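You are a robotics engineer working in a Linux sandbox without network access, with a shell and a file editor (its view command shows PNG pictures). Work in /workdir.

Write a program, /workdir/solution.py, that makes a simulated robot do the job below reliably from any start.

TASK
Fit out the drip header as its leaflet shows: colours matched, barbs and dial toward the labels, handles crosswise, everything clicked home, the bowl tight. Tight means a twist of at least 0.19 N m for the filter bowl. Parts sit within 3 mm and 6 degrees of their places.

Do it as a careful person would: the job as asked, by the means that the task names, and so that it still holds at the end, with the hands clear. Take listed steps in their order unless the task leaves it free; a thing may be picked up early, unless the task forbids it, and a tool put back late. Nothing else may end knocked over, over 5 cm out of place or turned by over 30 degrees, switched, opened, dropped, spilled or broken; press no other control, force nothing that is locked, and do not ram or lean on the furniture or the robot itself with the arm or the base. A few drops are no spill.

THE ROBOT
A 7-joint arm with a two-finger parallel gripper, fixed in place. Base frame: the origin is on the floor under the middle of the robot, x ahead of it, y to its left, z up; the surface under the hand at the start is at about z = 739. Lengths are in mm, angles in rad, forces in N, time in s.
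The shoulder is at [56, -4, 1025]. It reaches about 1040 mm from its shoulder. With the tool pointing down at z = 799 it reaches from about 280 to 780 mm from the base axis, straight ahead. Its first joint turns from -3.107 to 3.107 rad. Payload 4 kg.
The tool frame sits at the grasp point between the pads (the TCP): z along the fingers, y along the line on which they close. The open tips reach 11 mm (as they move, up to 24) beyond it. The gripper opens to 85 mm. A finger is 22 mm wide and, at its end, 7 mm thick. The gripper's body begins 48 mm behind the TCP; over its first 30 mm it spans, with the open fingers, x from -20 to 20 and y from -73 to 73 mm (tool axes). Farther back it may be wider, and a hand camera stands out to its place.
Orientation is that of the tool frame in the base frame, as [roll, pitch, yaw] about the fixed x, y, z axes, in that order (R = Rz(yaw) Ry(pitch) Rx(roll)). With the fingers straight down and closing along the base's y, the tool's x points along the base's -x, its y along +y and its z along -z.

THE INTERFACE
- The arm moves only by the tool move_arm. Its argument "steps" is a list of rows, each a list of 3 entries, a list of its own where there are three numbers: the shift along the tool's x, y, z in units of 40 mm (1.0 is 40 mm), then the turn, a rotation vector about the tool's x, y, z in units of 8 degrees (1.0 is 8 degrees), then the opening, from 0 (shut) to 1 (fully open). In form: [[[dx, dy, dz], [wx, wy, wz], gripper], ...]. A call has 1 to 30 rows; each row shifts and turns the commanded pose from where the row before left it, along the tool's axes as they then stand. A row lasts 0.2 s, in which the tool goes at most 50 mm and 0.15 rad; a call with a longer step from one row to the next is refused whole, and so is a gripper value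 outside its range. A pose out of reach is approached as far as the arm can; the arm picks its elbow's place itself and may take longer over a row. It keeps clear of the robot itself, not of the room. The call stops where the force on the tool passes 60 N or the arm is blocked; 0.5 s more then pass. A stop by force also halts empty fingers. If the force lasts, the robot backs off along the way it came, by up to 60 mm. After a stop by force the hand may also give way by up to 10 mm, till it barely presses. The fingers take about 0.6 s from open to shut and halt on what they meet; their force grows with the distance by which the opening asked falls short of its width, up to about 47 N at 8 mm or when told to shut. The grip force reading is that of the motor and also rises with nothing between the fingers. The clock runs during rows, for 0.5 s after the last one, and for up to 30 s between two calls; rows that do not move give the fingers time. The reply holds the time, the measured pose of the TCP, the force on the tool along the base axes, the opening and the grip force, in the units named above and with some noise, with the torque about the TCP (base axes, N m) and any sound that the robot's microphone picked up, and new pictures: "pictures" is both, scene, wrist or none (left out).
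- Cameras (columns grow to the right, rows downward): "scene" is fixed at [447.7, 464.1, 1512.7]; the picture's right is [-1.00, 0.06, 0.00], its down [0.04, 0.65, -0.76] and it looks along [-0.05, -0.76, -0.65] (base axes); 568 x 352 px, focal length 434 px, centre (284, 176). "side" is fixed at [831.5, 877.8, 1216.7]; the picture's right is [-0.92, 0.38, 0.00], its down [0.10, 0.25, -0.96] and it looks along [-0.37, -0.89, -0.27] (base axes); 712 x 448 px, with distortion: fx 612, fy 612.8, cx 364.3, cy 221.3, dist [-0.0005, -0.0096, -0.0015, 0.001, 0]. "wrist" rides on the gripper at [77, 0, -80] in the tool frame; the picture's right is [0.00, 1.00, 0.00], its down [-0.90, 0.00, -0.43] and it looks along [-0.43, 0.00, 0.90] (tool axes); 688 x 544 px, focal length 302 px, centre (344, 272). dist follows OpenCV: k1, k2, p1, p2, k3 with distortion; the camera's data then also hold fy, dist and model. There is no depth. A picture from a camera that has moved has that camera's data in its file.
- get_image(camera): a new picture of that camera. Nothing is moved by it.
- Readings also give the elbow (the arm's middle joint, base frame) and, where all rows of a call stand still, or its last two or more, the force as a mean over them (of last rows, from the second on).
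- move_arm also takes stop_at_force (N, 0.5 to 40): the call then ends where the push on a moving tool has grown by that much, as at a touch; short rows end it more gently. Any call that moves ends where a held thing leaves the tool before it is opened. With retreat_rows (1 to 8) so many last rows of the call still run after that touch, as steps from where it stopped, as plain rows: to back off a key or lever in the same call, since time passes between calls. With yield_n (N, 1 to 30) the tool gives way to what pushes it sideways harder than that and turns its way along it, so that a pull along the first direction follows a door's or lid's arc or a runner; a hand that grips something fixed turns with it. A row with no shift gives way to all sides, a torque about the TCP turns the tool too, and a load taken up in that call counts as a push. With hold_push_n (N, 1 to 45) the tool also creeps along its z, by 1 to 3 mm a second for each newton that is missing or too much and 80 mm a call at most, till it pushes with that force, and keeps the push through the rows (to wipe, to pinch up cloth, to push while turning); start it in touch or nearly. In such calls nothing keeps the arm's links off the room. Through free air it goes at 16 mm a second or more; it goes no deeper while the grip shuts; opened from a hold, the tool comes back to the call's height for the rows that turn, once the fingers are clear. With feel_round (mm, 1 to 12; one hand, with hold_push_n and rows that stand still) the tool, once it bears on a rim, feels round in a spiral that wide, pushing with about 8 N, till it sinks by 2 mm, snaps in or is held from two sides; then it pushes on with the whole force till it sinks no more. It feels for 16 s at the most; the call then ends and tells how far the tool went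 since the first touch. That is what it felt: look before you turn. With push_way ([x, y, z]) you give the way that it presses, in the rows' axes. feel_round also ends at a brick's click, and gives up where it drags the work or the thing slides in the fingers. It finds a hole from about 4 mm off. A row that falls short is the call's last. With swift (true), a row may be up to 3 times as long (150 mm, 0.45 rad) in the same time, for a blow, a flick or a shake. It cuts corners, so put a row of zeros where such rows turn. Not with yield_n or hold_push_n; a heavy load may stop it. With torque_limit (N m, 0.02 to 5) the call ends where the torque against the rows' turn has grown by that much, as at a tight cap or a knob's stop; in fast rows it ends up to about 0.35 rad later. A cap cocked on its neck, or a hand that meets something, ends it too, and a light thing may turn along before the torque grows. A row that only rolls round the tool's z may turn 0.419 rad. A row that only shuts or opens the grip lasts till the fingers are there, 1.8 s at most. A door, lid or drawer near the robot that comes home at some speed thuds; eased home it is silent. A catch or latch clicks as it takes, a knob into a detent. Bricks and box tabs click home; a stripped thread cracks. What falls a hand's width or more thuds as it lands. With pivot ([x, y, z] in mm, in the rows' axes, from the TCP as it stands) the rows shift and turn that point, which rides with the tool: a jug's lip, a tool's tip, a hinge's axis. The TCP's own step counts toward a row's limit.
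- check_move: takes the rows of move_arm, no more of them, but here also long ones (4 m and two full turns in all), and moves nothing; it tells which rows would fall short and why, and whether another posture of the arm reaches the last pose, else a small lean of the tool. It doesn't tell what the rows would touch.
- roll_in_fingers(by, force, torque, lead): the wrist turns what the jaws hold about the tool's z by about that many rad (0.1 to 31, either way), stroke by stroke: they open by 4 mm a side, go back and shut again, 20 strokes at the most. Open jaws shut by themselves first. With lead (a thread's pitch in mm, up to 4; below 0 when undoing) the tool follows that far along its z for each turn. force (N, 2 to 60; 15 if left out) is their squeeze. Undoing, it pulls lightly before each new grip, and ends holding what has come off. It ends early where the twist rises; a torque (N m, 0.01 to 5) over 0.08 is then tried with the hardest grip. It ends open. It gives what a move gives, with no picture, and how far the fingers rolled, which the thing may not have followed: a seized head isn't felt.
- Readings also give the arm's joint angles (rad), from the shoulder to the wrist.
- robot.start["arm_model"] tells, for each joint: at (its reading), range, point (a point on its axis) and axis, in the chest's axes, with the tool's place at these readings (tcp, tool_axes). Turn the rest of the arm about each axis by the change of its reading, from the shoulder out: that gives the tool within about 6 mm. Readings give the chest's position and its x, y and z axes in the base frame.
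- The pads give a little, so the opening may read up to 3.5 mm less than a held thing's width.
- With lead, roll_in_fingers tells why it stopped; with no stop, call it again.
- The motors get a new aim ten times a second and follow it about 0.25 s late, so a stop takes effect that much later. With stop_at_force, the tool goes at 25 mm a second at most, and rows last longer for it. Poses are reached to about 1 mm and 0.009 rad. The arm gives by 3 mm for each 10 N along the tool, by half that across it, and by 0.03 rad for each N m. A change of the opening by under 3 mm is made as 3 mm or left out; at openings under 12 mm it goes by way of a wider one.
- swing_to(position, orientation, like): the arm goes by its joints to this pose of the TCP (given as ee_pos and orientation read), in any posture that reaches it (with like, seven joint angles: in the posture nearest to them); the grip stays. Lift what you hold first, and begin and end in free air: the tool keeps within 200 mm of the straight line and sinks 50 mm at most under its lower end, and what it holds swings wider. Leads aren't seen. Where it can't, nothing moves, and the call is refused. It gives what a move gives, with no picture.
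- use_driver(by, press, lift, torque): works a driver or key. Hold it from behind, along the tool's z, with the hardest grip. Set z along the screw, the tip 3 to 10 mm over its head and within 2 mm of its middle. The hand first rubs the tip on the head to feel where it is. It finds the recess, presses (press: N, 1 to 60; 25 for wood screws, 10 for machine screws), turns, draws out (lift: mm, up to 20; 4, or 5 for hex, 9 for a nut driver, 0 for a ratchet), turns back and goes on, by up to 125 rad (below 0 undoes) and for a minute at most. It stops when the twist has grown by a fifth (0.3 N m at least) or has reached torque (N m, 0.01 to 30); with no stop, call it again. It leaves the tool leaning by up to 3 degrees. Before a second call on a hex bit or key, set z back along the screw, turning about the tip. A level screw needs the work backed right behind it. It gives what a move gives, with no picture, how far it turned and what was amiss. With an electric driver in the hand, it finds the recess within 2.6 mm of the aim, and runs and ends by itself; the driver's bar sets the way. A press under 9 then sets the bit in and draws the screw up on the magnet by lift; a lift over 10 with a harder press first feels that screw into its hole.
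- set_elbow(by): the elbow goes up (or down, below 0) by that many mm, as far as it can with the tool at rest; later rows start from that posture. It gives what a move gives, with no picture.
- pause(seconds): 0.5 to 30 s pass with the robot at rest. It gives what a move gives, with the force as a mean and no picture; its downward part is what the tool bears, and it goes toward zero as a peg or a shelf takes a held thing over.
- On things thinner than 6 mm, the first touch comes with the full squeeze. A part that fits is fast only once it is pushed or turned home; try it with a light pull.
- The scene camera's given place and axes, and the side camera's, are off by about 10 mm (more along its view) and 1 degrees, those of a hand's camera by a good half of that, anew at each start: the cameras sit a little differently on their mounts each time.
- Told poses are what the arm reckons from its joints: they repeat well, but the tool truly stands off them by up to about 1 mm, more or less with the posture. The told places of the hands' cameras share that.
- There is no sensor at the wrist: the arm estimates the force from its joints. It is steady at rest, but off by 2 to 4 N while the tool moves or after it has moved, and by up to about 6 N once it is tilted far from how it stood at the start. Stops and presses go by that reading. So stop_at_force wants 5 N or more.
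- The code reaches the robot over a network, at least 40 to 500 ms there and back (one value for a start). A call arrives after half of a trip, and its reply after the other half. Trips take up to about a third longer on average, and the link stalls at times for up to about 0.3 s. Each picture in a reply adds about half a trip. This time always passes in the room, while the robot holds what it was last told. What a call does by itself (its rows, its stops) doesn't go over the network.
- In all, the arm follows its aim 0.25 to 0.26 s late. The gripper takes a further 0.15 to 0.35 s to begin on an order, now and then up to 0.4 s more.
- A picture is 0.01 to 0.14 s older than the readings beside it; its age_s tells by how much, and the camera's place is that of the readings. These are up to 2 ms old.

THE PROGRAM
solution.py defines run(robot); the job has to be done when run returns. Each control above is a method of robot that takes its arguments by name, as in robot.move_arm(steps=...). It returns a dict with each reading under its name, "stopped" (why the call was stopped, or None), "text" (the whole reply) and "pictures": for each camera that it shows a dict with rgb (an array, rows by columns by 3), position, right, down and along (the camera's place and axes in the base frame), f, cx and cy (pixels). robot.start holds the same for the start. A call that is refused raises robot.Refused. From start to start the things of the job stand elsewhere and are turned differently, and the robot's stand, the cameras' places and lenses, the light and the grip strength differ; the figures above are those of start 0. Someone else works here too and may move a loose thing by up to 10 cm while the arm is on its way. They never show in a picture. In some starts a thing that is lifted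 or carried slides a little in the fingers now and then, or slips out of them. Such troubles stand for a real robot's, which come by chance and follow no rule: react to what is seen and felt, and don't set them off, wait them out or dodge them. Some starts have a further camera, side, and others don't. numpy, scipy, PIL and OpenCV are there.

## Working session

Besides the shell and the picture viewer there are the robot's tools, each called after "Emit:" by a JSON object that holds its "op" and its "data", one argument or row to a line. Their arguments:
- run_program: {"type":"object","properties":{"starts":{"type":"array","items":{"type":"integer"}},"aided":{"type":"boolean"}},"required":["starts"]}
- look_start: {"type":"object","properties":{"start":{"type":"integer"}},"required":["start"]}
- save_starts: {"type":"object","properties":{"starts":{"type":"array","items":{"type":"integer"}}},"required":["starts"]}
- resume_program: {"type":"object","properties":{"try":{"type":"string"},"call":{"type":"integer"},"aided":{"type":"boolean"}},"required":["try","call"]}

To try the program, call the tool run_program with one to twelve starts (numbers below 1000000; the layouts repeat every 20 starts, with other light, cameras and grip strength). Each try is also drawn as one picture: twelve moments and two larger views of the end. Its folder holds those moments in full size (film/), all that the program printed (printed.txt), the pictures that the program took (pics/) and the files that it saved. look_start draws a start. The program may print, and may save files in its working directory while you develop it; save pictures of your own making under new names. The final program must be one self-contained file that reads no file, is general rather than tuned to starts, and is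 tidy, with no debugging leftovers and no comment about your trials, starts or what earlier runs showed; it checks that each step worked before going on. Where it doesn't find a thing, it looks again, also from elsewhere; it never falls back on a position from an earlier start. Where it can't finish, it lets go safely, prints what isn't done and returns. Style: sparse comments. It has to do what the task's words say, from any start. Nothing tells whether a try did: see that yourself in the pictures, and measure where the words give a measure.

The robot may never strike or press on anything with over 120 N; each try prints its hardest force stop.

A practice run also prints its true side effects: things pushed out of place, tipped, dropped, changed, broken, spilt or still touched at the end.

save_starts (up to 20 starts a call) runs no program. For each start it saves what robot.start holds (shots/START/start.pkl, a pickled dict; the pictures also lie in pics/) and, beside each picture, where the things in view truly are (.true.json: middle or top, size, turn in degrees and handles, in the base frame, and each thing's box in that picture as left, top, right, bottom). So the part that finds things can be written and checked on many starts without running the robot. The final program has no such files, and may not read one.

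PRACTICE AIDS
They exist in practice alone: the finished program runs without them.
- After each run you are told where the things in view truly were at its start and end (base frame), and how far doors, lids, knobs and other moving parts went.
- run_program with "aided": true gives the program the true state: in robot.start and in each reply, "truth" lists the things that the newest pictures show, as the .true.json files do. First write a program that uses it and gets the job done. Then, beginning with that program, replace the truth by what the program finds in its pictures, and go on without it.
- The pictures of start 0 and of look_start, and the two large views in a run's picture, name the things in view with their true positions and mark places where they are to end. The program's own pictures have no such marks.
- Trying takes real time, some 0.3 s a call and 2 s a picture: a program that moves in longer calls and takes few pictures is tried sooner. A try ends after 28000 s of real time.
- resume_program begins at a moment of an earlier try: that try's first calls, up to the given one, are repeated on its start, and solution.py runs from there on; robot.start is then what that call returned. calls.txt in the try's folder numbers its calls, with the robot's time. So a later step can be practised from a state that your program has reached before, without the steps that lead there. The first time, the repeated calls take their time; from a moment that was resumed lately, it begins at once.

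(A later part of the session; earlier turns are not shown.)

```bash
cd /workdir && cat dev/t_gauge.py dev/mkgauge.py dev/t_imp.py dev/t_imp2.py dev/rp.py dev/h_short.py dev/h_log.py dev/h_run.py dev/ed.py
```

```text
exec(open('/workdir/dev/rb.py').read())
ims=[]
D=sum([pickle.load(open(f'/workdir/dev/gauge_pairs_{r}.pkl','rb')) for r in ('023','022')],[])
D.append(dict(D[2],run='023_start79',ref=709,chk=718,nxt=729,hold=None)); D.append(dict(D[-1],chk=729))
for n,d in enumerate(D):
    if d['chk'] in (716,741,693,730,924,731) and d['w']==45: d['w']=22
    if d['w']!=int(sys.argv[1]) or d['chk'] in (828,984): continue
    sc=scene_of(d['run']); fit_upto(sc,'gauge'); g=sc.by['gauge']; g.put(None)
    if d['hold'] is None:
        s,T=sc.search(g,[V(sc,701,63)]); v=V(sc,709,45); d['hold']=inv(v.tool)@sc.polish(g,T,[V(sc,707,63)],1.0)[1]
    hold=d['hold']; u=V(sc,d['chk'],d['w']); im=Imprint(V(sc,d['ref'],d['w']),g,hold,d['w'],sc.solids(g)); t=time.process_time()
    sights=[(u,sc.solids(g)+sc.labels+u.fingers)]
    still=im.scores(u,edge_field(u),[0],[0],[0])[0].item(); h=im.find(u,lambda hold:sc.judge(g,u.tool@hold,sights)[0]); t=time.process_time()-t
    if h is None: print(d['run'],d['chk'],'NONE'); continue
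    j=P(d['run'],d['nxt']); F=inv(sc.header)@pose(np.column_stack([j['right'],j['down'],j['along']]),j['position'])@inv(MOUNT)
    print(d['run'][-2:],d['chk'],f'n{len(im.points)}/{np.sum(apply(inv(hold),im.points)[:,2]<24)} {still:.2f}',*(['still'] if h is hold else [(apply(h,g.middle)-apply(hold,g.middle)).round(1),f'roll {rotvec(hold[:3,:3].T@h[:3,:3])[1]/DEG:.1f} foot',((F@hold)[:3,3]-[68,0,59]).round(1),'->',((F@h)[:3,3]-[68,0,59]).round(1)]),f'{t:.1f}s',flush=True)
# gauge carries to the port in runs -> dev/gauge_pairs.pkl
exec(open('/workdir/dev/rb.py').read())
out=[]
for d in sorted(sum([_g.glob(f'/workdir/runs/{r}_start*') for r in sys.argv[1:]],[])):
    r=os.path.basename(d); N=numbers(r)
    try: sc=scene_of(r)
    except Exception as e: print(r,e); continue
    fit_upto(sc,'gauge'); g=sc.by['gauge']
    def tool(n):
        j=json.load(open(f'{d}/pics/{n:03d}_wrist.json')); return inv(sc.header)@pose(np.column_stack([j['right'],j['down'],j['along']]),j['position'])@inv(MOUNT)
    F=[tool(n) for n in N]
    for k in range(len(N)//2,len(N)-3):
        if np.linalg.norm((F[k]-F[k+1])[:3,3])<3 and np.hypot(*(F[k+2][:2,3]-[68,0]))<28 and 135<F[k+2][2,3]<200:
            w=45 if F[k][2,3]<70 else 22
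            v=V(sc,N[k-1],w+18); s,T=sc.search(g,[v]) if w==45 else (0,None)
            if w==22:
                s,T=best_of(sc.polish(g,sc.seat(g)@turn(heading((sc.header@F[k])[:3,0])-heading(sc.header[:3,0])+a)@pose(t=(0,0,1.3)),[v]) for a in (0,np.pi))
            if T is None: print(r,N[k],'none'); continue
            g.put(T); s2,T=sc.polish(g,T,[V(sc,N[k],w+18)],1.0); v=V(sc,N[k+1],w); hold=inv(v.tool)@T; hold[1,3]-=apply(hold,g.middle)[1]
            left=F[k+3]@hold
            out.append(dict(run=r,ref=N[k+1],chk=N[k+2],nxt=N[k+3],w=w,hold=hold,left=left[:3,3])); print(r,N[k+1:k+4],w,round(s,2),round(s2,2),'foot at next pic',left[:3,3].round(1),flush=True)
pickle.dump(out,open('/workdir/dev/gauge_pairs_'+sys.argv[1]+'.pkl','wb'))
exec(open('/workdir/dev/rp.py').read())
out={}
for r in sys.argv[1:]:
    for d in pickle.load(open(f'/workdir/dev/pairs_{r}.pkl','rb')):
        if 'start67' in d['run']: continue
        sc=load_state(d['run'],d['call']); p=sc.by[d['name']]
        v,u=view_of(d['run'],d['ref'],sc,d['gap']),view_of(d['run'],d['chk'],sc,d['gap'])
        im=Imprint(v,p,d['hold'],d['w'],sc.solids(p)); p.put(u.tool@d['hold']); sights=[(u,sc.solids(p)+sc.labels+u.fingers)]
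        still=im.scores(u,edge_field(u),[0],[0],[0])[0].item() if len(im.points)>20 else 1
        h=im.find(u,lambda hold:sc.judge(p,u.tool@hold,sights)[0])
        out[d['run'],d['name'],d['chk']]=(len(im.points),still,None if h is None else apply(h,p.middle)-apply(d['hold'],p.middle),None if h is None else rotvec(h[:3,:3]@d['hold'][:3,:3].T)[1]/DEG,d['true'],d['tilt'],d['w'])
    pickle.dump(out,open(f'/tmp/imp_{sys.argv[1]}.pkl','wb')); print(r,time.process_time(),flush=True)
import pickle,sys,collections,numpy as np
np.set_printoptions(precision=1,suppress=True)
R=[pickle.load(open(f,'rb')) for f in sys.argv[1:]]
for r in R:
    by=collections.defaultdict(list)
    for k,v in r.items():
        if np.hypot(*v[4][::2])<2.2: by[k[1].split()[-1]].append(v[:2])
    print({n:(len(v),int(np.min(v,0)[0]),np.percentile(np.array(v)[:,1],[0,10,50]).round(2).tolist()) for n,v in by.items()})
for k in R[0]:
    vs=[r[k] for r in R]
    if any(v[2] is None or np.abs(v[2]).max()>0 for v in vs) or np.hypot(*vs[0][4][::2])>3.5:
        print(k[0][1:3]+k[0][9:],k[1],k[2],'w',vs[0][6],'true',vs[0][4][::2],vs[0][5],*['| n%d %.2f %s %s'%(v[0],v[1],None if v[2] is None else v[2][::2],'' if v[3] is None else round(v[3])) for v in vs])
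# helpers to reload pictures and states of a logged run
exec(open('/workdir/dev/L.py').read())
def load_state(run,call=None,pic_no=None):
    d=f'/workdir/runs/{run}'
    if call is None:
        heads=[(int(c),int(p)) for c,p in __import__('re').findall(r'## .* c(\d+) t\d+ pic(\d+)',open(d+'/log.txt').read())]
        call=[c for c,p in heads if p<pic_no][-1]
    s=pickle.load(open(f'{d}/state_{call}.pkl','rb')); sc=Scene(s['H'],list(COLOURS)); sc.white=s['white']; sc.leaflet=Solid(s['leaflet'],'print')
    for t in sc.things:
        T,last,t.home,t.fitted,t.moves,*l=s['things'][str(t)]; t.put(T,l[0] if l else EXPECTED); t.last=last
    sc.by={str(t):t for t in sc.things}; sc.eye=s['eye']; sc.model=Kinematics.__new__(Kinematics); vars(sc.model).update(s['model'])
    return sc
def view_of(run,n,sc,gap):
    return View(pic(sorted(_g.glob(f'/workdir/runs/{run}/pics/*_wrist.png'))[n]),gap,sc.eye,sc)
def overlay(v,solids,im=None,col=(0,255,0)):
    im=gam(v,.7) if im is None else im
    for s in solids:
        p=v.cast(s)
        if len(p): cv2.polylines(im,[cv2.convexHull(np.rint(p*8).astype(np.int32))],True,col,1,cv2.LINE_AA,3)
    return im
def do(self):
    log(f'surveyed t{D.t:.0f} missing',[str(t) for t in self.scene.things if t.pose is None])
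    n=int(os.getcwd().split('start')[-1].split('_')[0]); cols=COLOURS[n%3:n%3+2]
    for _, parts in itertools.groupby(self.scene.parts, type):
        self.fit([p for p in parts if p.colour in cols or p.colour not in COLOURS])
Job.do=do
TRIES=6
import pickle, os, time, re, traceback
np.set_printoptions(precision=1, suppress=True, linewidth=220)
NAMES={'cartridge':'flow cartridge','tap':'line tap','handle':'tap handle','gauge':'pressure gauge','spine':'filter spine','disc pack':'filter disc pack','bowl':'filter bowl'}
class D: log=None; t=0; n=0; pic=0; truth={}; P=None; quiet=False
def tname(p): return (p.colour+' ' if p.colour in COLOURS else '')+NAMES.get(p.name,p.name)
def log(*a):
    if D.log: print(*[f'{x:.1f}' if isinstance(x,(float,np.floating)) else x for x in a],file=D.log,flush=True)
def hv(v): return np.asarray(v,float)@D.P.scene.header[:3,:3]
def vs_truth(p,T=None):
    T=p.pose if T is None else T; t=D.truth.get(tname(p))
    if not t or T is None: return ''
    c=apply(T,(p.corners.max(0)+p.corners.min(0))/2); hy=heading(D.P.scene.header[:3,0])/DEG
    return f"[err {hv(c-t['centre'])} true {apply(inv(D.P.scene.header),t['centre'])} yaw {wrap(t['yaw']-hy,360):.0f} tilt {t['tilt']}]"
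def rel(T):
    F=inv(D.P.scene.header)@T; return f'{F[:3,3]} rv{rotvec(F[:3,:3])/DEG}'
class Spy:
    def __init__(s,r): s.r=r; s.start=r.start; s.Refused=r.Refused
    def __getattr__(s,name):
        def call(**k):
            try: x=getattr(s.r,name)(**k)
            except s.Refused as e: D.n+=1; log('    REFUSED',name,str(e)[:30],*([D.P.arm.joints.round(2).tolist(),np.round(k['like'],2).tolist()] if name=='swing_to' else [])); raise
            D.n+=1; D.t=x.get('time',D.t)
            if name=='get_image': D.pic+=1; D.truth={t['name']:t for t in x.get('truth',[])}
            extra=' | '.join(l for l in x.get('text','').split('\n') if l and not re.match(r'(time|ee_pos|orientation|wrist_force|ft_torque|finger_gap|grasp_force|joint|elbow|chest|mean force|picture)',l))
            opts={a:b for a,b in k.items() if a in('stop_at_force','hold_push_n','feel_round','torque','torque_limit')}
            if name!='get_image' and (x.get('stopped') or 'heard' in extra or 'hold_push_n' in k or name=='roll_in_fingers'):
                T=pose(Rotation.from_euler('xyz',x['orientation']).as_matrix(),x['ee_pos']); P=D.P
                log(f'    c{D.n} t{D.t:.0f}',*opts.items(),'foot' if P.held else 'tcp',apply(inv(P.scene.header),(T@P.hold if P.held else T)[:3,3]) if P.scene else '','F',np.array(x['wrist_force']).round(),'gap',x['finger_gap'],extra[:200])
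            return x
        return call
def wrapm(cls,name,after=None,before=None):
    old=getattr(cls,name)
    def new(self,*a,**k):
        b=before(self,*a) if before else None
        x=old(self,*a,**k)
        if after: after(self,x,b,*a)
        return x
    setattr(cls,name,new)
def state():
    sc=D.P.scene
    return dict(model=D.P.model,H=sc.header,eye=D.P.eye,white=sc.white,leaflet=sc.leaflet.corners,opening=D.P.arm.opening,
                things={str(t):(t.pose,t.last,getattr(t,'home',0),getattr(t,'fitted',0),getattr(t,'moves',0),t.lead) for t in sc.things})
def b_adv(self,p):
    log(f'## {p} c{D.n} t{D.t:.0f} pic{D.pic} cpu{time.process_time():.0f}')
    if not D.quiet: s=state(); s['model']=vars(s['model']); pickle.dump(s,open(f'state_{D.n}.pkl','wb'))
wrapm(Job,'advance',lambda self,x,b,p:log('  ->',p,'home',p.home,'fitted',p.fitted) if p.home else None,b_adv)
_plan_for=plan_for
def plan_for(pilot,p):
    t=time.process_time(); pl=_plan_for(pilot,p)
    log('  plan',p,'none' if not pl else f'{"F" if pl.final else "s"}{pl.cost:.1f} {tilt_of(p.pose@pl.grasp.approach)/DEG:.0f}/{tilt_of(pl.place.goal@pl.grasp.tool)/DEG:.0f} w{pl.grasp.width} tcp{pl.grasp.tool[:3,3]} open{pl.place.opening}',f'up{p.pose[2,2]:.2f} cpu{time.process_time()-t:.1f}')
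    return pl
def a_follow(self,x,b,p,T,view,afresh):
    sc=self.scene
    log('  hover' if afresh else '  down',f'pic{D.pic}','LOST' if p.pose is None else f'moved {hv(p.last-apply(b,p.middle))} apart {p.apart(b,p.pose):.1f} score {sc.judge(p,p.pose,sc.sights(p,p.pose,[view]))[0]:.2f}',vs_truth(p),'REPLAN' if x is None else '')
wrapm(Hand,'follow',a_follow,lambda self,p,*a:p.pose)
def a_pick(self,x,b,p,g): log(f'  picked gap {self.arm.gap} edges {len(self.imprint.points)}' if x else '  not picked')
wrapm(Hand,'pick',a_pick)
def a_imp(self,x,b,view,judge):
    p=D.P.held
    if x is None: return log(f'  hold pic{D.pic} UNSEEN',vs_truth(p,view.tool@self.hold))
    log(f'  hold pic{D.pic}','' if x is self.hold else f'SLID {apply(x,p.middle)-apply(self.hold,p.middle)} {rotvec(x[:3,:3]@self.hold[:3,:3].T)/DEG}',vs_truth(p,view.tool@x))
wrapm(Imprint,'find',a_imp)
wrapm(Hand,'sweep',before=lambda self,p,T,st:log('  SWEEP',p,hv(st),'tilt',tilt_of(T)/DEG))
_study=study
def study(pilot,t):
    a,c,T0=D.pic,time.process_time(),t.pose; _study(pilot,t)
    log(f'  STUDY {t} pic{a+1}-{D.pic} t{D.t:.0f} cpu{time.process_time()-c:.0f}',getattr(D,'st',''),'LOST' if t.pose is None else f'{rel(t.pose)} up{t.pose[2,2]:.2f} apart {t.apart(T0,t.pose):.0f}',vs_truth(t,T0 if t.pose is None else None)); D.st=''
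wrapm(Scene,'study',lambda self,x,b,p,v,r:setattr(D,'st',f'{r[0]:.2f}>{x[0]:.2f}'))
wrapm(Hand,'is_in',lambda self,x,b,g,d:log('  in' if x else '  NOT in','foot',self.foot()))
wrapm(Hand,'press',lambda self,x,b,p,e:log('  pressed foot',x,'click',self.arm.clicked))
wrapm(Hand,'let_go',before=lambda self,T,o:log('  let go',self.foot()-(T[2,3]-TABLE)))
wrapm(Hand,'square',lambda self,x,b,pl:log('  SQUARED',b,'->',self.scene.twist(pl.part)/DEG,self.arm.stopped),lambda self,pl:self.scene.twist(pl.part)/DEG)
def a_measure(self,x,b,p,views): log(f'  measure pic{D.pic} {x[0]:.2f}',rel(x[1]),vs_truth(p,x[1]))
wrapm(Scene,'verify',a_measure)
def a_update(self,x,b,view,*w):
    for t,(T,l) in zip(self.things,b):
        if t.pose is not T or t.lead!=l: log(f'  update pic{D.pic}',t,'DOUBT' if t.pose is T else 'found' if T is None else f'apart {t.apart(T,t.pose):.0f} up {T[2,2]:.1f}>{t.pose[2,2]:.1f}',vs_truth(t))
wrapm(Scene,'update',a_update,lambda self,*a:[(t.pose,t.lead) for t in self.things])
def b_recover(self): log('  TROUBLE',re.sub(r'\s+',' ',traceback.format_exc().strip().split('\n')[-1]),'@',[f.name for f in traceback.extract_tb(__import__('sys').exc_info()[2])][1:])
wrapm(Job,'recover',before=b_recover)
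wrapm(Pilot,'__init__',before=lambda self,r:setattr(D,'P',self))
wrapm(Job,'do',before=lambda self:log(f'surveyed t{D.t:.0f} missing',[str(t) for t in self.scene.things if t.pose is None]))
_run=run
def run(robot):
    D.log=open('log.txt','a')
    _run(Spy(robot))
    log(f'END t{D.t:.0f} cpu{time.process_time():.0f} calls{D.n} pics{D.pic}',[str(p) for p in D.P.scene.parts if not p.fitted])
def edit(p,*pairs):
    s=open(p).read()
    for a,b in pairs:
        assert s.count(a)==1,(p,a,s.count(a))
        s=s.replace(a,b)
    open(p,'w').write(s)
```

```bash
cd /workdir && cat src/40_scene.py src/55_pilot.py
```

```text
CROSS = cv2.getStructuringElement(cv2.MORPH_CROSS, (3, 3))
SHEET = box((-212, 212), (0, 2), (0, 302), 'grey').at(turn(-29 * DEG, EX))
LEAFLET = Solid(np.vstack([SHEET.corners, [(x, 200, 0) for x in (-212, 212)]]), 'print')


def find_leaflet(views, header):
    """The pose of the leaflet's lower edge, where the table's colour ends, or None."""
    xs, ys, cell = np.arange(-500, 800, 4.0), np.arange(100, 500, 4.0), 4.0
    ground = apply(header, np.stack(np.broadcast_arrays(xs, ys[:, None], 0.0), -1))
    paper, count = np.zeros(ground.shape[:2]), np.full(ground.shape[:2], 0.3)
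    for view in views:
        pixels = view.project(ground)
        seen = view.inside(pixels) & ~view.read(view.hand | view.paint(placed(HEADER, header), 3), pixels)
        paper += seen * np.abs(np.log(view.read(view.image, pixels) + 0.02) @ [-1, 0, 1]).clip(0, 0.2)
        count += seen
    dx, dy = np.meshgrid(np.arange(-62, 63) * cell, np.arange(-36, 37) * cell)
    best = (0.03, None)
    for yaw in np.arange(-30, 31, 1.5) * DEG:
        along, back = np.abs(dx * np.cos(yaw) + dy * np.sin(yaw)), dy * np.cos(yaw) - dx * np.sin(yaw)
        margin = (along < 212) & (back > 0) & (back < 16)
        around = (along < 236) & (np.abs(back) < 16) & ~margin
        score = cv2.filter2D(paper / count, -1, margin / margin.sum() - around / around.sum(), borderType=cv2.BORDER_REPLICATE)
        row, column = np.unravel_index(score.argmax(), score.shape)
        if score.max() > best[0]:
            best = (score.max(), header @ pose(rot(yaw * EZ), (xs[column], ys[row], 0)))
    if best[1] is None:
        return None
    sights = [(view, view.fingers) for view in views]
    return refine(sights, [SHEET], best[1], spread(15, 15, 0.5, 0.01, 0.01, 0.03), (14, 8, 4))[0]


def best_of(options):
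    return max(options, key=lambda option: option[0], default=(0.0, None))


def meeting(rays):
    """The point nearest to some rays, each given by two points, and how far they pass it."""
    starts = np.array([a for a, _ in rays])
    across = np.array([np.eye(3) - np.outer(unit(b - a), unit(b - a)) for a, b in rays])
    point = np.linalg.solve(across.sum(0) + 1e-9 * np.eye(3), np.einsum('kij,kj->i', across, starts))
    return point, np.linalg.norm(np.einsum('kij,kj->ki', across, point - starts), axis=1).mean()


class Window:
    """A small, evenly scaled part of a view, for holding stencils of a thing against it."""

    def __init__(self, view, thing, centre, reach, known, T=None):
        cell = max(1.2, thing.radius / 28)
        self.view, self.thing, self.size = view, thing, 2 * int(reach / cell) + 1
        self.scale = max((centre - view.origin) @ view.camera[:3, 2], 60) / view.f / cell
        self.corner = view.project(centre) - self.size // 2 / self.scale
        in_front = known if T is None else [s for s in known if s.may_hide(apply(T, thing.corners), view.origin)]
        self.open = ~self.paint(in_front) & (self.cut(~view.hand) > 0.5)
        self.evidence = {}  # 1 where a colour shows and nothing known accounts for it, -1 where it is plainly missing
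        self.shows = np.zeros(self.open.shape, np.float32)
        for colour in {solid.colour for solid in thing.body}:
            same, kin = (self.paint([s for s in known if s.colour in group]) for group in ((colour, 'print'), KIN[colour]))
            shows, missing = self.cut(view.mask(colour) & ~view.hand) * ~same, self.cut(~view.mask(colour, loose=True))
            self.evidence[colour] = shows * (~kin | self.open) - missing * self.open
            self.shows = np.maximum(self.shows, shows * ~kin)

    def cut(self, image):
        warp = np.column_stack([np.eye(2), -self.corner]) * self.scale
        return cv2.warpAffine(image.view(np.uint8) * np.uint8(255), warp, (self.size, self.size)) / np.float32(255)

    def paint(self, solids):
        canvas = np.zeros((self.size, self.size), np.uint8)
        for solid in solids:
            fill(canvas, (self.view.cast(solid) - self.corner) * self.scale, 1)
        return cv2.dilate(canvas, np.ones((3, 3))) > 0

    def stencils(self, T):
        """For each of the thing's colours, the weight of every cell; and of those round its outline."""
        canvas, colours = np.zeros((self.size, self.size), np.uint8), list(self.evidence)
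        eye = apply(inv(T), self.view.origin)
        for solid in sorted(self.thing.body, key=lambda solid: -np.linalg.norm(solid.middle - eye)):
            cells = (self.view.project(apply(T, solid.corners)) - self.corner) * self.scale
            fill(canvas, cells, 1 + colours.index(solid.colour))
        areas = {colour: cv2.erode((canvas == k + 1).astype(np.float32), CROSS) for k, colour in enumerate(colours)}
        total = sum(area.sum() ** 0.5 for area in areas.values()) + 1
        inner = {colour: area / (area.sum() ** 0.5 * total + 1) for colour, area in areas.items()}
        ring = (cv2.dilate(canvas, np.ones((7, 7))) > 0) & (cv2.dilate(canvas, np.ones((3, 3))) == 0)
        return inner, (ring / (ring.sum() + 1) * 1.5).astype(np.float32)

    def score(self, T):
        """How well the thing at this pose fills its stencil, at most 1, and the share of it that is in sight."""
        inner, ring = self.stencils(T)
        total, judged, seen = (sum((weights * image(self.evidence[colour])).sum() for colour, weights in inner.items())
                               for image in (np.positive, np.abs, lambda evidence: self.open | (evidence > 0)))
        spill = (ring * self.shows).sum()
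        return total / (0.9 * judged + 0.1 * seen + 1e-6) - spill / (seen + 0.05), seen

    def slide(self, T):
        """The best score as the thing slides over its support from this pose, and the pose that gives it."""
        inner, ring = self.stencils(T)
        x, y, w, h = cv2.boundingRect((ring > 0).astype(np.uint8))
        if not w:
            return -1.0, T

        def match(image, weights):
            return cv2.matchTemplate(image, weights[y:y + h, x:x + w], cv2.TM_CCORR)

        scores = sum(match(self.evidence[colour], weights) for colour, weights in inner.items())
        _, best, _, place = cv2.minMaxLoc(scores - match(self.shows, ring))
        middle = apply(T, self.thing.middle)
        pixel = self.view.project(middle) + (np.array(place) - [x, y]) / self.scale
        return best, shifted(T, self.view.on_level(pixel, middle[2]) - middle)

    def best_yaws(self, rest, spot):
        """The best (score, pose) in one rest, and for a round thing that lies, the best the other way round."""
        def at(yaw):
            return *self.slide(self.thing.resting(rest, yaw, spot)), yaw

        options = [at(yaw) for yaw in self.thing.yaws(rest)]
        best = best_of(options)
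        for option in [best] + ([at(best[2] + np.pi)] if rest[0] % 180 and not self.thing.turns else []):
            for step in (5 * DEG, 2 * DEG) if len(options) > 1 and option[0] > -0.1 else ():
                option = best_of([option, at(option[2] - step), at(option[2] + step)])
            yield option[:2]


class Scene:
    """What is known of the things on the table."""
    ORDER = (LongRack, ShortRack, Pack, Tap, Bowl, Gauge, Spine, Handle, Cartridge)

    def __init__(self, header, colours):
        self.header, self.parts, self.white = header, job_parts(colours), None
        self.racks = [LongRack('wood'), ShortRack('wood')]
        self.things = sorted(self.racks + self.parts, key=lambda thing: self.ORDER.index(type(thing)))
        self.fixed = placed(HEADER, header)
        self.labels = [box((x - a, x + a), (y - b, y + b), (BOARD_TOP, BOARD_TOP + 0.1), colour).at(header)
                       for (x, y, a, b), colour in zip(LABELS, [*colours, 'white'])]
        self.leaflet = box((-200, 560), (140, 500), (0, 275), 'print').at(header)
        self.bounds = [box((800, 900), (-900, 600), (-100, 900), 'print').at(header),
                       box((-900, 900), (520, 600), (-100, 900), 'print').at(header)]

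    def solids(self, *without):
        return self.fixed + [self.leaflet] + [s for thing in self.things if thing not in without for s in thing.solids]

    def near(self, spot, reach, *without):
        """The loose parts within reach of a spot."""
        return [part for part in self.parts if part.pose is not None and part not in without
                and not self.in_seat(part, part.pose) and np.linalg.norm(part.last - spot) < reach]

    def seat(self, part):
        """The pose that a part is to end in; a handle goes half way with its tap's twist."""
        T = self.header @ pose(t=(part.x, 0, part.seat))
        taps = [tap for tap in self.parts if isinstance(tap, Tap) and tap.x == part.x and tap.fitted]
        return T @ turn(self.twist(taps[0]) / 2) if isinstance(part, Handle) and taps else T

    def in_seat(self, part, T):
        off = T[:3, 3] - apply(self.header, (part.x, 0, part.seat))
        return T[2, 2] > 0.98 and np.hypot(*off[:2]) < 6 and -10 < off[2] < part.rim - part.seat + 2

    def twist(self, part):
        """How far a part is turned from how it is to sit."""
        twist = heading(part.pose[:3, 0]) - heading(self.seat(part)[:3, 0])
        return wrap(twist, 2 * np.pi / part.turns) if part.turns else 0.0

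    def true_to_seat(self, part):
        return self.in_seat(part, part.pose) and abs(self.twist(part)) < (4 if part.home else min(2.5 + part.stalls, 4)) * DEG

    def lift(self, part, goal):
        """How far over this goal a part is brought in."""
        return max(part.over - part.seat + 25, 50) if self.in_seat(part, goal) else 50

    def on_table(self, spots, margin=0):
        flat = apply(inv(self.header), spots)[..., :2]
        return ((flat > np.array([-490, -325]) + margin) & (flat < np.array([785, 480]) - margin)).all(-1)

    def support(self, spot):
        """The spot on the board, rack or table under this one."""
        for solid in [self.fixed[0]] + [solid for rack in self.racks for solid in rack.solids]:
            if solid.distance(np.array([*spot[:2], TABLE + 8])) < -3:
                return np.array([*spot[:2], solid.corners[:, 2].max()])
        return np.array([*spot[:2], TABLE])

    def landing(self, part, T):
        """Where a part that falls from this pose may be looked for first."""
        seat = self.seat(part)[:3, 3]
        if T[2, 2] > 0.9 and np.hypot(*(T[:2, 3] - seat[:2])) < 8:
            return frame(EZ, T[:3, 1], seat)
        return part.on_spot(part.settled(T), self.support(apply(T, part.middle)))

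    def possible(self, thing, T):
        """Whether there is room for the thing at this pose; an upright part may stand in a hole."""
        if apply(T, thing.corners)[:, 2].min() < TABLE - 6:
            return False
        in_hole = abs(T[2, 2]) > 0.9 and isinstance(thing, Part)
        loose = [s for part in self.parts if part is not thing and not part.fitted for s in part.solids]
        return clearance(T, thing.balls, [self.leaflet, *self.fixed[:3], *loose] if in_hole else self.solids(thing), 0) > -7

    def sights(self, thing, T, views):
        """The nearest views that have this pose in them, each with all else that it shows."""
        middle, others = apply(T, thing.middle), self.solids(thing) + self.labels
        near = sorted((view for view in views if view.inside(view.project(middle), 8)
                       and not view.read(view.hand, view.project(middle))),
                      key=lambda view: np.linalg.norm(middle - view.origin))
        return [(view, others + view.fingers) for view in near[:4]]

    @staticmethod
    def judge(thing, T, sights):
        """How well the views bear out this pose, up to 1, and how many whole views of it they amount to."""
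        middle, scores, shares, weights = apply(T, thing.middle), [], [], []
        for view, others in sights:
            region, seen = Window(view, thing, middle, 1.4 * thing.radius + 8, others, T).score(T)
            ray = view.origin - middle
            edges = agreement(view, placed(thing.body, T), others)[0]
            scores.append(0.6 * region + 0.4 * edges + 0.1 * right_way_round(view, thing, T, others))
            shares.append(seen)
            weights.append(max(ray[2], 20) / np.linalg.norm(ray) ** 3)
        weights = np.array(shares) * weights / max(weights, default=1)
        return weights @ scores / (weights.sum() + 0.05), sum(shares)

    def patches(self, thing, view):
        """Patches of the thing's colour that nothing known accounts for: (pixels, their spots just over the table)."""
        known = [s for s in self.solids(thing) + self.labels if alike(s.colour, thing.colour) or s.colour == 'print']
        fresh = view.mask(thing.colour) & ~view.hand & ~view.paint(known, 2)
        for pixels in view.blobs(cv2.morphologyEx(fresh.astype(np.uint8), cv2.MORPH_OPEN, np.ones((3, 3))), 20):
            flat = view.on_level(pixels, TABLE + 15)
            pixel = np.linalg.norm(flat.mean(0) - view.origin) / view.f
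            if self.on_table(flat.mean(0)) and pixel < 2.2 and len(pixels) * pixel ** 2 > 0.4 * thing.least * thing.radius ** 1.8:
                yield pixels, flat

    def guesses(self, thing, view):
        """Rough poses of the thing in a view, with their scores."""
        known = self.solids(thing) + self.labels
        for pixels, flat in self.patches(thing, view):
            centre = flat.mean(0)
            extent = min(np.linalg.norm(flat - centre, axis=1).max(), 70)
            window = Window(view, thing, centre, 1.3 * thing.radius + 0.7 * extent + 12, known)
            for rest in thing.rests:
                height = apply(thing.resting(rest, 0, TABLE * EZ), thing.middle)[2]
                yield from window.best_yaws(rest, self.support(view.on_level(pixels.mean(0), height)))

    def tumbled(self, thing, views):
        """Rough poses that are turned any way, with their scores, where the thing's patches in two views meet."""
        known, spots = self.solids(thing) + self.labels, []
        rays = [[(view.origin, view.on_level(pixels.mean(0), TABLE)) for pixels, _ in self.patches(thing, view)] for view in views]
        meetings = [meeting(pair) for a, b in itertools.combinations(rays, 2) for pair in itertools.product(a, b)]
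        for spot, miss in sorted(meetings, key=lambda option: option[1] + np.linalg.norm(option[0] - thing.last) / 15):
            if miss < thing.radius / 4 and 0 < spot[2] - TABLE < 170 and all(np.linalg.norm(spot - other) > thing.radius for other in spots):
                spots.append(spot)
        for spot in spots[:2]:
            windows = [Window(view, thing, spot, 1.6 * thing.radius + 10, known)
                       for view, _ in self.sights(thing, pose(t=spot - thing.middle), views)]
            for T in thing.attitudes() if len(windows) > 1 else ():
                slid = [window.slide(shifted(T, spot - apply(T, thing.middle))) for window in windows]
                middle, miss = meeting([(window.view.origin, apply(S, thing.middle)) for window, (_, S) in zip(windows, slid)])
                yield np.mean([score for score, _ in slid]) - miss / 30, shifted(T, middle - apply(T, thing.middle))

    def polish(self, thing, T, views, slack=4.0):
        """The best (score, pose) of the thing near this pose."""
        sights, firm = self.sights(thing, T, views), abs(T[2, :3] @ thing.base) > 0.999
        if isinstance(thing, Part) and self.in_seat(thing, T):
            doubt = spread(0.8, 0.8, 3, 0.004, 0.004, 0.12)
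        else:
            doubt = spread(slack, slack, 0.2, 0.003, 0.003, 0.15) if firm else spread(slack, slack, slack / 3, *[slack / 30] * 3)
        T = refine(sights, thing.body, T, doubt)[0]
        score, seen = self.judge(thing, T, sights)
        return score - 0.3 * (not self.possible(thing, T)) if seen > 0.25 else 0.0, T

    def shortlist(self, thing, guesses, tried=()):
        """The best few of these (score, pose) that differ from each other and from those tried."""
        guesses, chosen = sorted(guesses, key=lambda guess: -guess[0]), []
        for score, T in guesses:
            if (score > max(0.1, guesses[0][0] - 0.35) and len(chosen) < 8
                    and all(thing.apart(T, other) > 6 for other in [*tried, *chosen])
                    and all(np.linalg.norm(apply(T, thing.middle) - spot) > 30 for spot in thing.mirages)):
                chosen.append(T)
        return chosen

    def search(self, thing, views, known=()):
        """The best (score, pose) of a thing in these views; poses known before have the thing's lead."""
        rack = self.racks[1].pose
        if isinstance(thing, Spine) and rack is not None:
            in_rack = best_of(self.polish(thing, pose(t=apply(rack, (x, 0, 6))), views, 0.7) for x in (-40, 40))
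            if in_rack[0] > thing.least:
                return in_rack
        guesses = self.shortlist(thing, [guess for view in views for guess in self.guesses(thing, view)], known)
        old = best_of(self.polish(thing, T, views, 2.5 if thing.lead == STUDIED else 4.0) for T in known)
        new = best_of(self.polish(thing, T, views) for T in guesses)
        return old if known and (not guesses or old[0] + thing.lead > new[0]) else new

    def study(self, part, views, rough):
        """The best (score, pose) of a part in views from several sides, however it lies; the rough one is to be beaten."""
        seated = self.in_seat(part, rough[1])
        found = [rough, self.measure(part, views) if seated else self.polish(part, rough[1], views, 8.0)]
        if best_of(found)[0] < 0.85:
            guesses = self.shortlist(part, self.tumbled(part, views))
            options = [self.polish(part, self.polish(part, T @ turn(0.05, EX), views, 8.0)[1], views) for T in guesses]
            found += [(score - 0.04, T) for score, T in options]
        return self.either_way(part, best_of(found), views) if part.shadings else best_of(found)

    def either_way(self, part, found, views):
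        """This (score, pose) of a part or the one the other way round, whichever its shading bears out."""
        def odds(way):
            sights = self.sights(part, way[1], views)
            return way[0] + part.trust * sum(right_way_round(view, part, way[1], others) for view, others in sights)

        return max(found, self.polish(part, part.flipped(found[1]), views), key=odds)

    def review(self, part, view):
        """Finds a part and its neighbours anew in a near view."""
        for other in self.near(part.last, 100, part):
            score, T = self.polish(other, other.pose, [view], 2.0)
            other.put(T if score > other.least + 0.1 else other.pose)
        seated = self.in_seat(part, part.pose)
        score, T = self.measure(part, [view]) if seated else self.search(part, [view], [part.pose])
        if score < part.least - 0.1:
            part.lead = GLIMPSED
        else:
            part.put(T, GLIMPSED if part.apart(T, part.pose) > 15 else None)

    def measure(self, part, views):
        """The best (score, pose) of a part in its seat, down which it may not have gone all the way."""
        score, T = best_of(self.polish(part, part.pose @ turn(spin * DEG), views) for spin in ((0, 6, -6) if part.turns else (0,)))
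        return best_of([(score + 0.04, T)] + [self.polish(part, shifted(T, up * EZ), views) for up in (6, -6)])

    def verify(self, part, views):
        """As measure does, but allowing that the barb or the dial points somewhere else altogether."""
        score, T = self.measure(part, views)
        if isinstance(part, Tap):
            sights = self.sights(part, T, views)
            other = max((T @ turn(k * np.pi / 12) for k in range(1, 24)), key=lambda other: self.judge(part, other, sights)[0])
            return best_of([(score, T), self.polish(part, other, views)])
        return self.either_way(part, (score, T), views) if isinstance(part, Gauge) else (score, T)

    def update(self, view, *without):
        """Follows loose things near the camera that have been moved, and takes up those that were lost."""
        for thing in self.things:
            if thing in without or (thing.pose is not None and thing not in self.near(view.origin, 380)):
                continue
            score, seen = (0, 1) if thing.pose is None else self.judge(thing, thing.pose, self.sights(thing, thing.pose, [view]))
            if score > thing.least - 0.25 or seen < 0.6:
                continue
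            better, T = self.search(thing, [view])
            if better > thing.least + 0.1 and (thing.pose is None or np.linalg.norm(apply(T, thing.middle) - thing.last) < 160):
                thing.put(T, GLIMPSED)
            elif score < -0.1:
                thing.lead = GLIMPSED


class Pilot:
    """Takes the hand from place to place past what the scene holds, and takes its pictures."""

    def __init__(self, robot):
        self.robot, self.arm = robot, Arm(robot)
        self.model = self.arm.model
        self.column = rod(60, TABLE - 50, self.model.shoulder[2] + 60, 'print', 12).at(pose(t=self.model.shoulder * [1, 1, 0]))
        self.eye, self.scene, self.watching = MOUNT, None, False
        self.held, self.hold = None, None  # the part in the fingers, and its pose in the tool's frame

    def picture(self, *without):
        """A new view, from which the scene takes what has changed; these things are left to the caller."""
        if self.held:
            self.held.put(self.arm.tool @ self.hold)
        view = View(self.robot.get_image(camera='wrist')['pictures']['wrist'], self.arm.gap, self.eye, self.scene)
        if self.watching:
            self.scene.update(view, self.held, *without)
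        return view

    def obstacles(self, *without):
        return [self.column] + (self.scene.solids(*without) + self.scene.bounds if self.scene else [])

    def load(self):
        """Balls round the hand and what it holds."""
        balls = hand_balls(round(self.arm.gap))
        if self.held:
            balls = np.vstack([balls, np.column_stack([apply(self.hold, self.held.balls[:, :3]), self.held.balls[:, 3]])])
        return balls

    def legs(self, a, b):
        """Postures from one to another, close enough for the robot to swing straight from each to the next."""
        path = np.array([self.model.forward(q)[:3, 3] for q in np.linspace(a, b, 7)])
        stray = np.linalg.norm(path - np.linspace(path[0], path[-1], 7), axis=1).max()
        if stray < 150 and path[:, 2].min() > path[[0, -1], 2].min() - 35:
            return [b]
        return self.legs(a, (a + b) / 2) + self.legs((a + b) / 2, b)

    def route(self, joints):
        """How far to rise first, and the postures to swing through to end over this one, clear of everything."""
        balls, solids, goal = self.load(), self.obstacles(self.held), self.model.forward(joints)

        def clear(q):
            T = self.model.forward(q)
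            return (apply(T, balls[:, :3])[:, 2] - balls[:, 3]).min() > TABLE + 55 and clearance(T, balls, solids) > room

        def passable(a, b):
            key, count = (room, *a, *b), int(np.abs((b - a) * [9, 9, 8, 7, 4, 5, 2]).sum() * 3) + 3
            if key not in tried:
                tried[key] = all(clear(a + (b - a) * (k * 0.618 % 1)) for k in range(1, count))
            return tried[key]

        detours, tried = [(0, [])], {}
        for tuck, swerve in itertools.product((0.3, 0.55, 0.8), (0, 0.35, -0.35, 0.7, -0.7)):
            via = (self.arm.joints + joints) / 2 + [swerve, -tuck, 0, 0.3 * tuck, 0, 0.7 * tuck, 0]
            detours.append((500 * (tuck + abs(swerve)), [via.clip(*(self.model.range + [0.1, -0.1]).T)]))
        for room in (14, 4):
            starts, ends = ({lift: q for lift in (0, 30, 60, 100, 150, 210, 290)
                             if (q := self.model.track(low, shifted(T, lift * EZ))) is not None and clear(q)}
                            for low, T in ((self.arm.joints, self.arm.tool), (joints, goal)))
            for up, down, (_, via) in sorted(itertools.product(starts, ends, detours), key=lambda way: way[0] + way[1] + way[2][0]):
                way = [starts[up], *via, ends[down]]
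                if all(map(clear, via)) and all(passable(a, b) for a, b in zip(way, way[1:])):
                    return up, [q for a, b in zip(way, way[1:]) for q in self.legs(a, b)]
        raise Trouble('there is no free way there')

    def glide(self, joints, splits=3):
        """Goes to a posture by the joints: in rows where they end in that posture or no swing is to be had."""
        start = q = self.arm.joints
        path = np.array([self.model.forward(q)[:3, 3] for q in np.linspace(start, joints, 7)])
        change, stride = np.abs(joints - start), 22 if self.held else 36
        count = int(max(6 * np.linalg.norm(np.diff(path, axis=0), axis=1).max() / stride, np.linalg.norm(change) / 0.13)) + 1
        poses = [self.model.forward(q) for q in np.linspace(start, joints, count + 1)[1:]]
        if not all((q := self.model.track(q, T)) is not None for T in poses) or np.abs(q - joints).max() > 0.2:
            with contextlib.suppress(Trouble):
                return self.arm.swing(joints)
            if splits and change.max() > 0.5:
                return self.glide((start + joints) / 2, splits - 1) and self.glide(joints, splits - 1)
        return self.arm.follow(poses)

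    def travel(self, joints):
        goal, (up, way) = self.model.forward(joints), self.route(joints)
        if not ((not up or self.arm.rise(up, 35)) and all(self.glide(q) for q in way)
                and (np.linalg.norm(goal[:3, 3] - self.arm.tool[:3, 3]) < 5 or self.arm.line(goal, 30))):
            raise Trouble(f'the arm stopped on its way: {self.arm.stopped}')

    def go_look(self, spot, target, roll=None):
        """Aims the camera at the target from as near this spot as is easy, with the last joint near the roll if given."""
        inward = unit((self.model.shoulder + 520 * unit((spot - self.model.shoulder) * [1, 1, 0]) - spot) * [1, 1, 0])
        poses, costs = [], []
        for pull, lift, yaw in itertools.product(range(0, 320, 40), (0, 60, 140), np.arange(12) * np.pi / 6):
            origin = spot + pull * inward + lift * EZ
            poses.append(frame(target - origin, level(yaw), origin) @ turn(-13 * DEG, EX) @ inv(self.eye))
            costs.append(pull / 60 + lift / 50)
        q, strain = self.model.postures(np.array(poses))
        cost = strain + np.array(costs)[:, None] + 0.15 * np.abs(q - self.arm.joints).max(-1)
        if roll is not None:
            cost += (q[..., 6] - roll) ** 2
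        solids, balls = self.obstacles(self.held), self.load()
        for k in np.argsort(cost.min(1))[:np.isfinite(cost.min(1)).sum()]:
            joints = self.model.track(q[k, cost[k].argmin()], poses[k])
            if joints is not None and clearance(poses[k], balls, solids) > 20:
                return self.travel(joints)
        raise Trouble('there is no place to look from')

    def look(self, spot, target, roll=None, *without):
        """A list with the view from there; it is empty if the arm does not get there."""
        try:
            self.go_look(spot, target, roll)
        except Trouble:
            return []
        return [self.picture(*without)]
```

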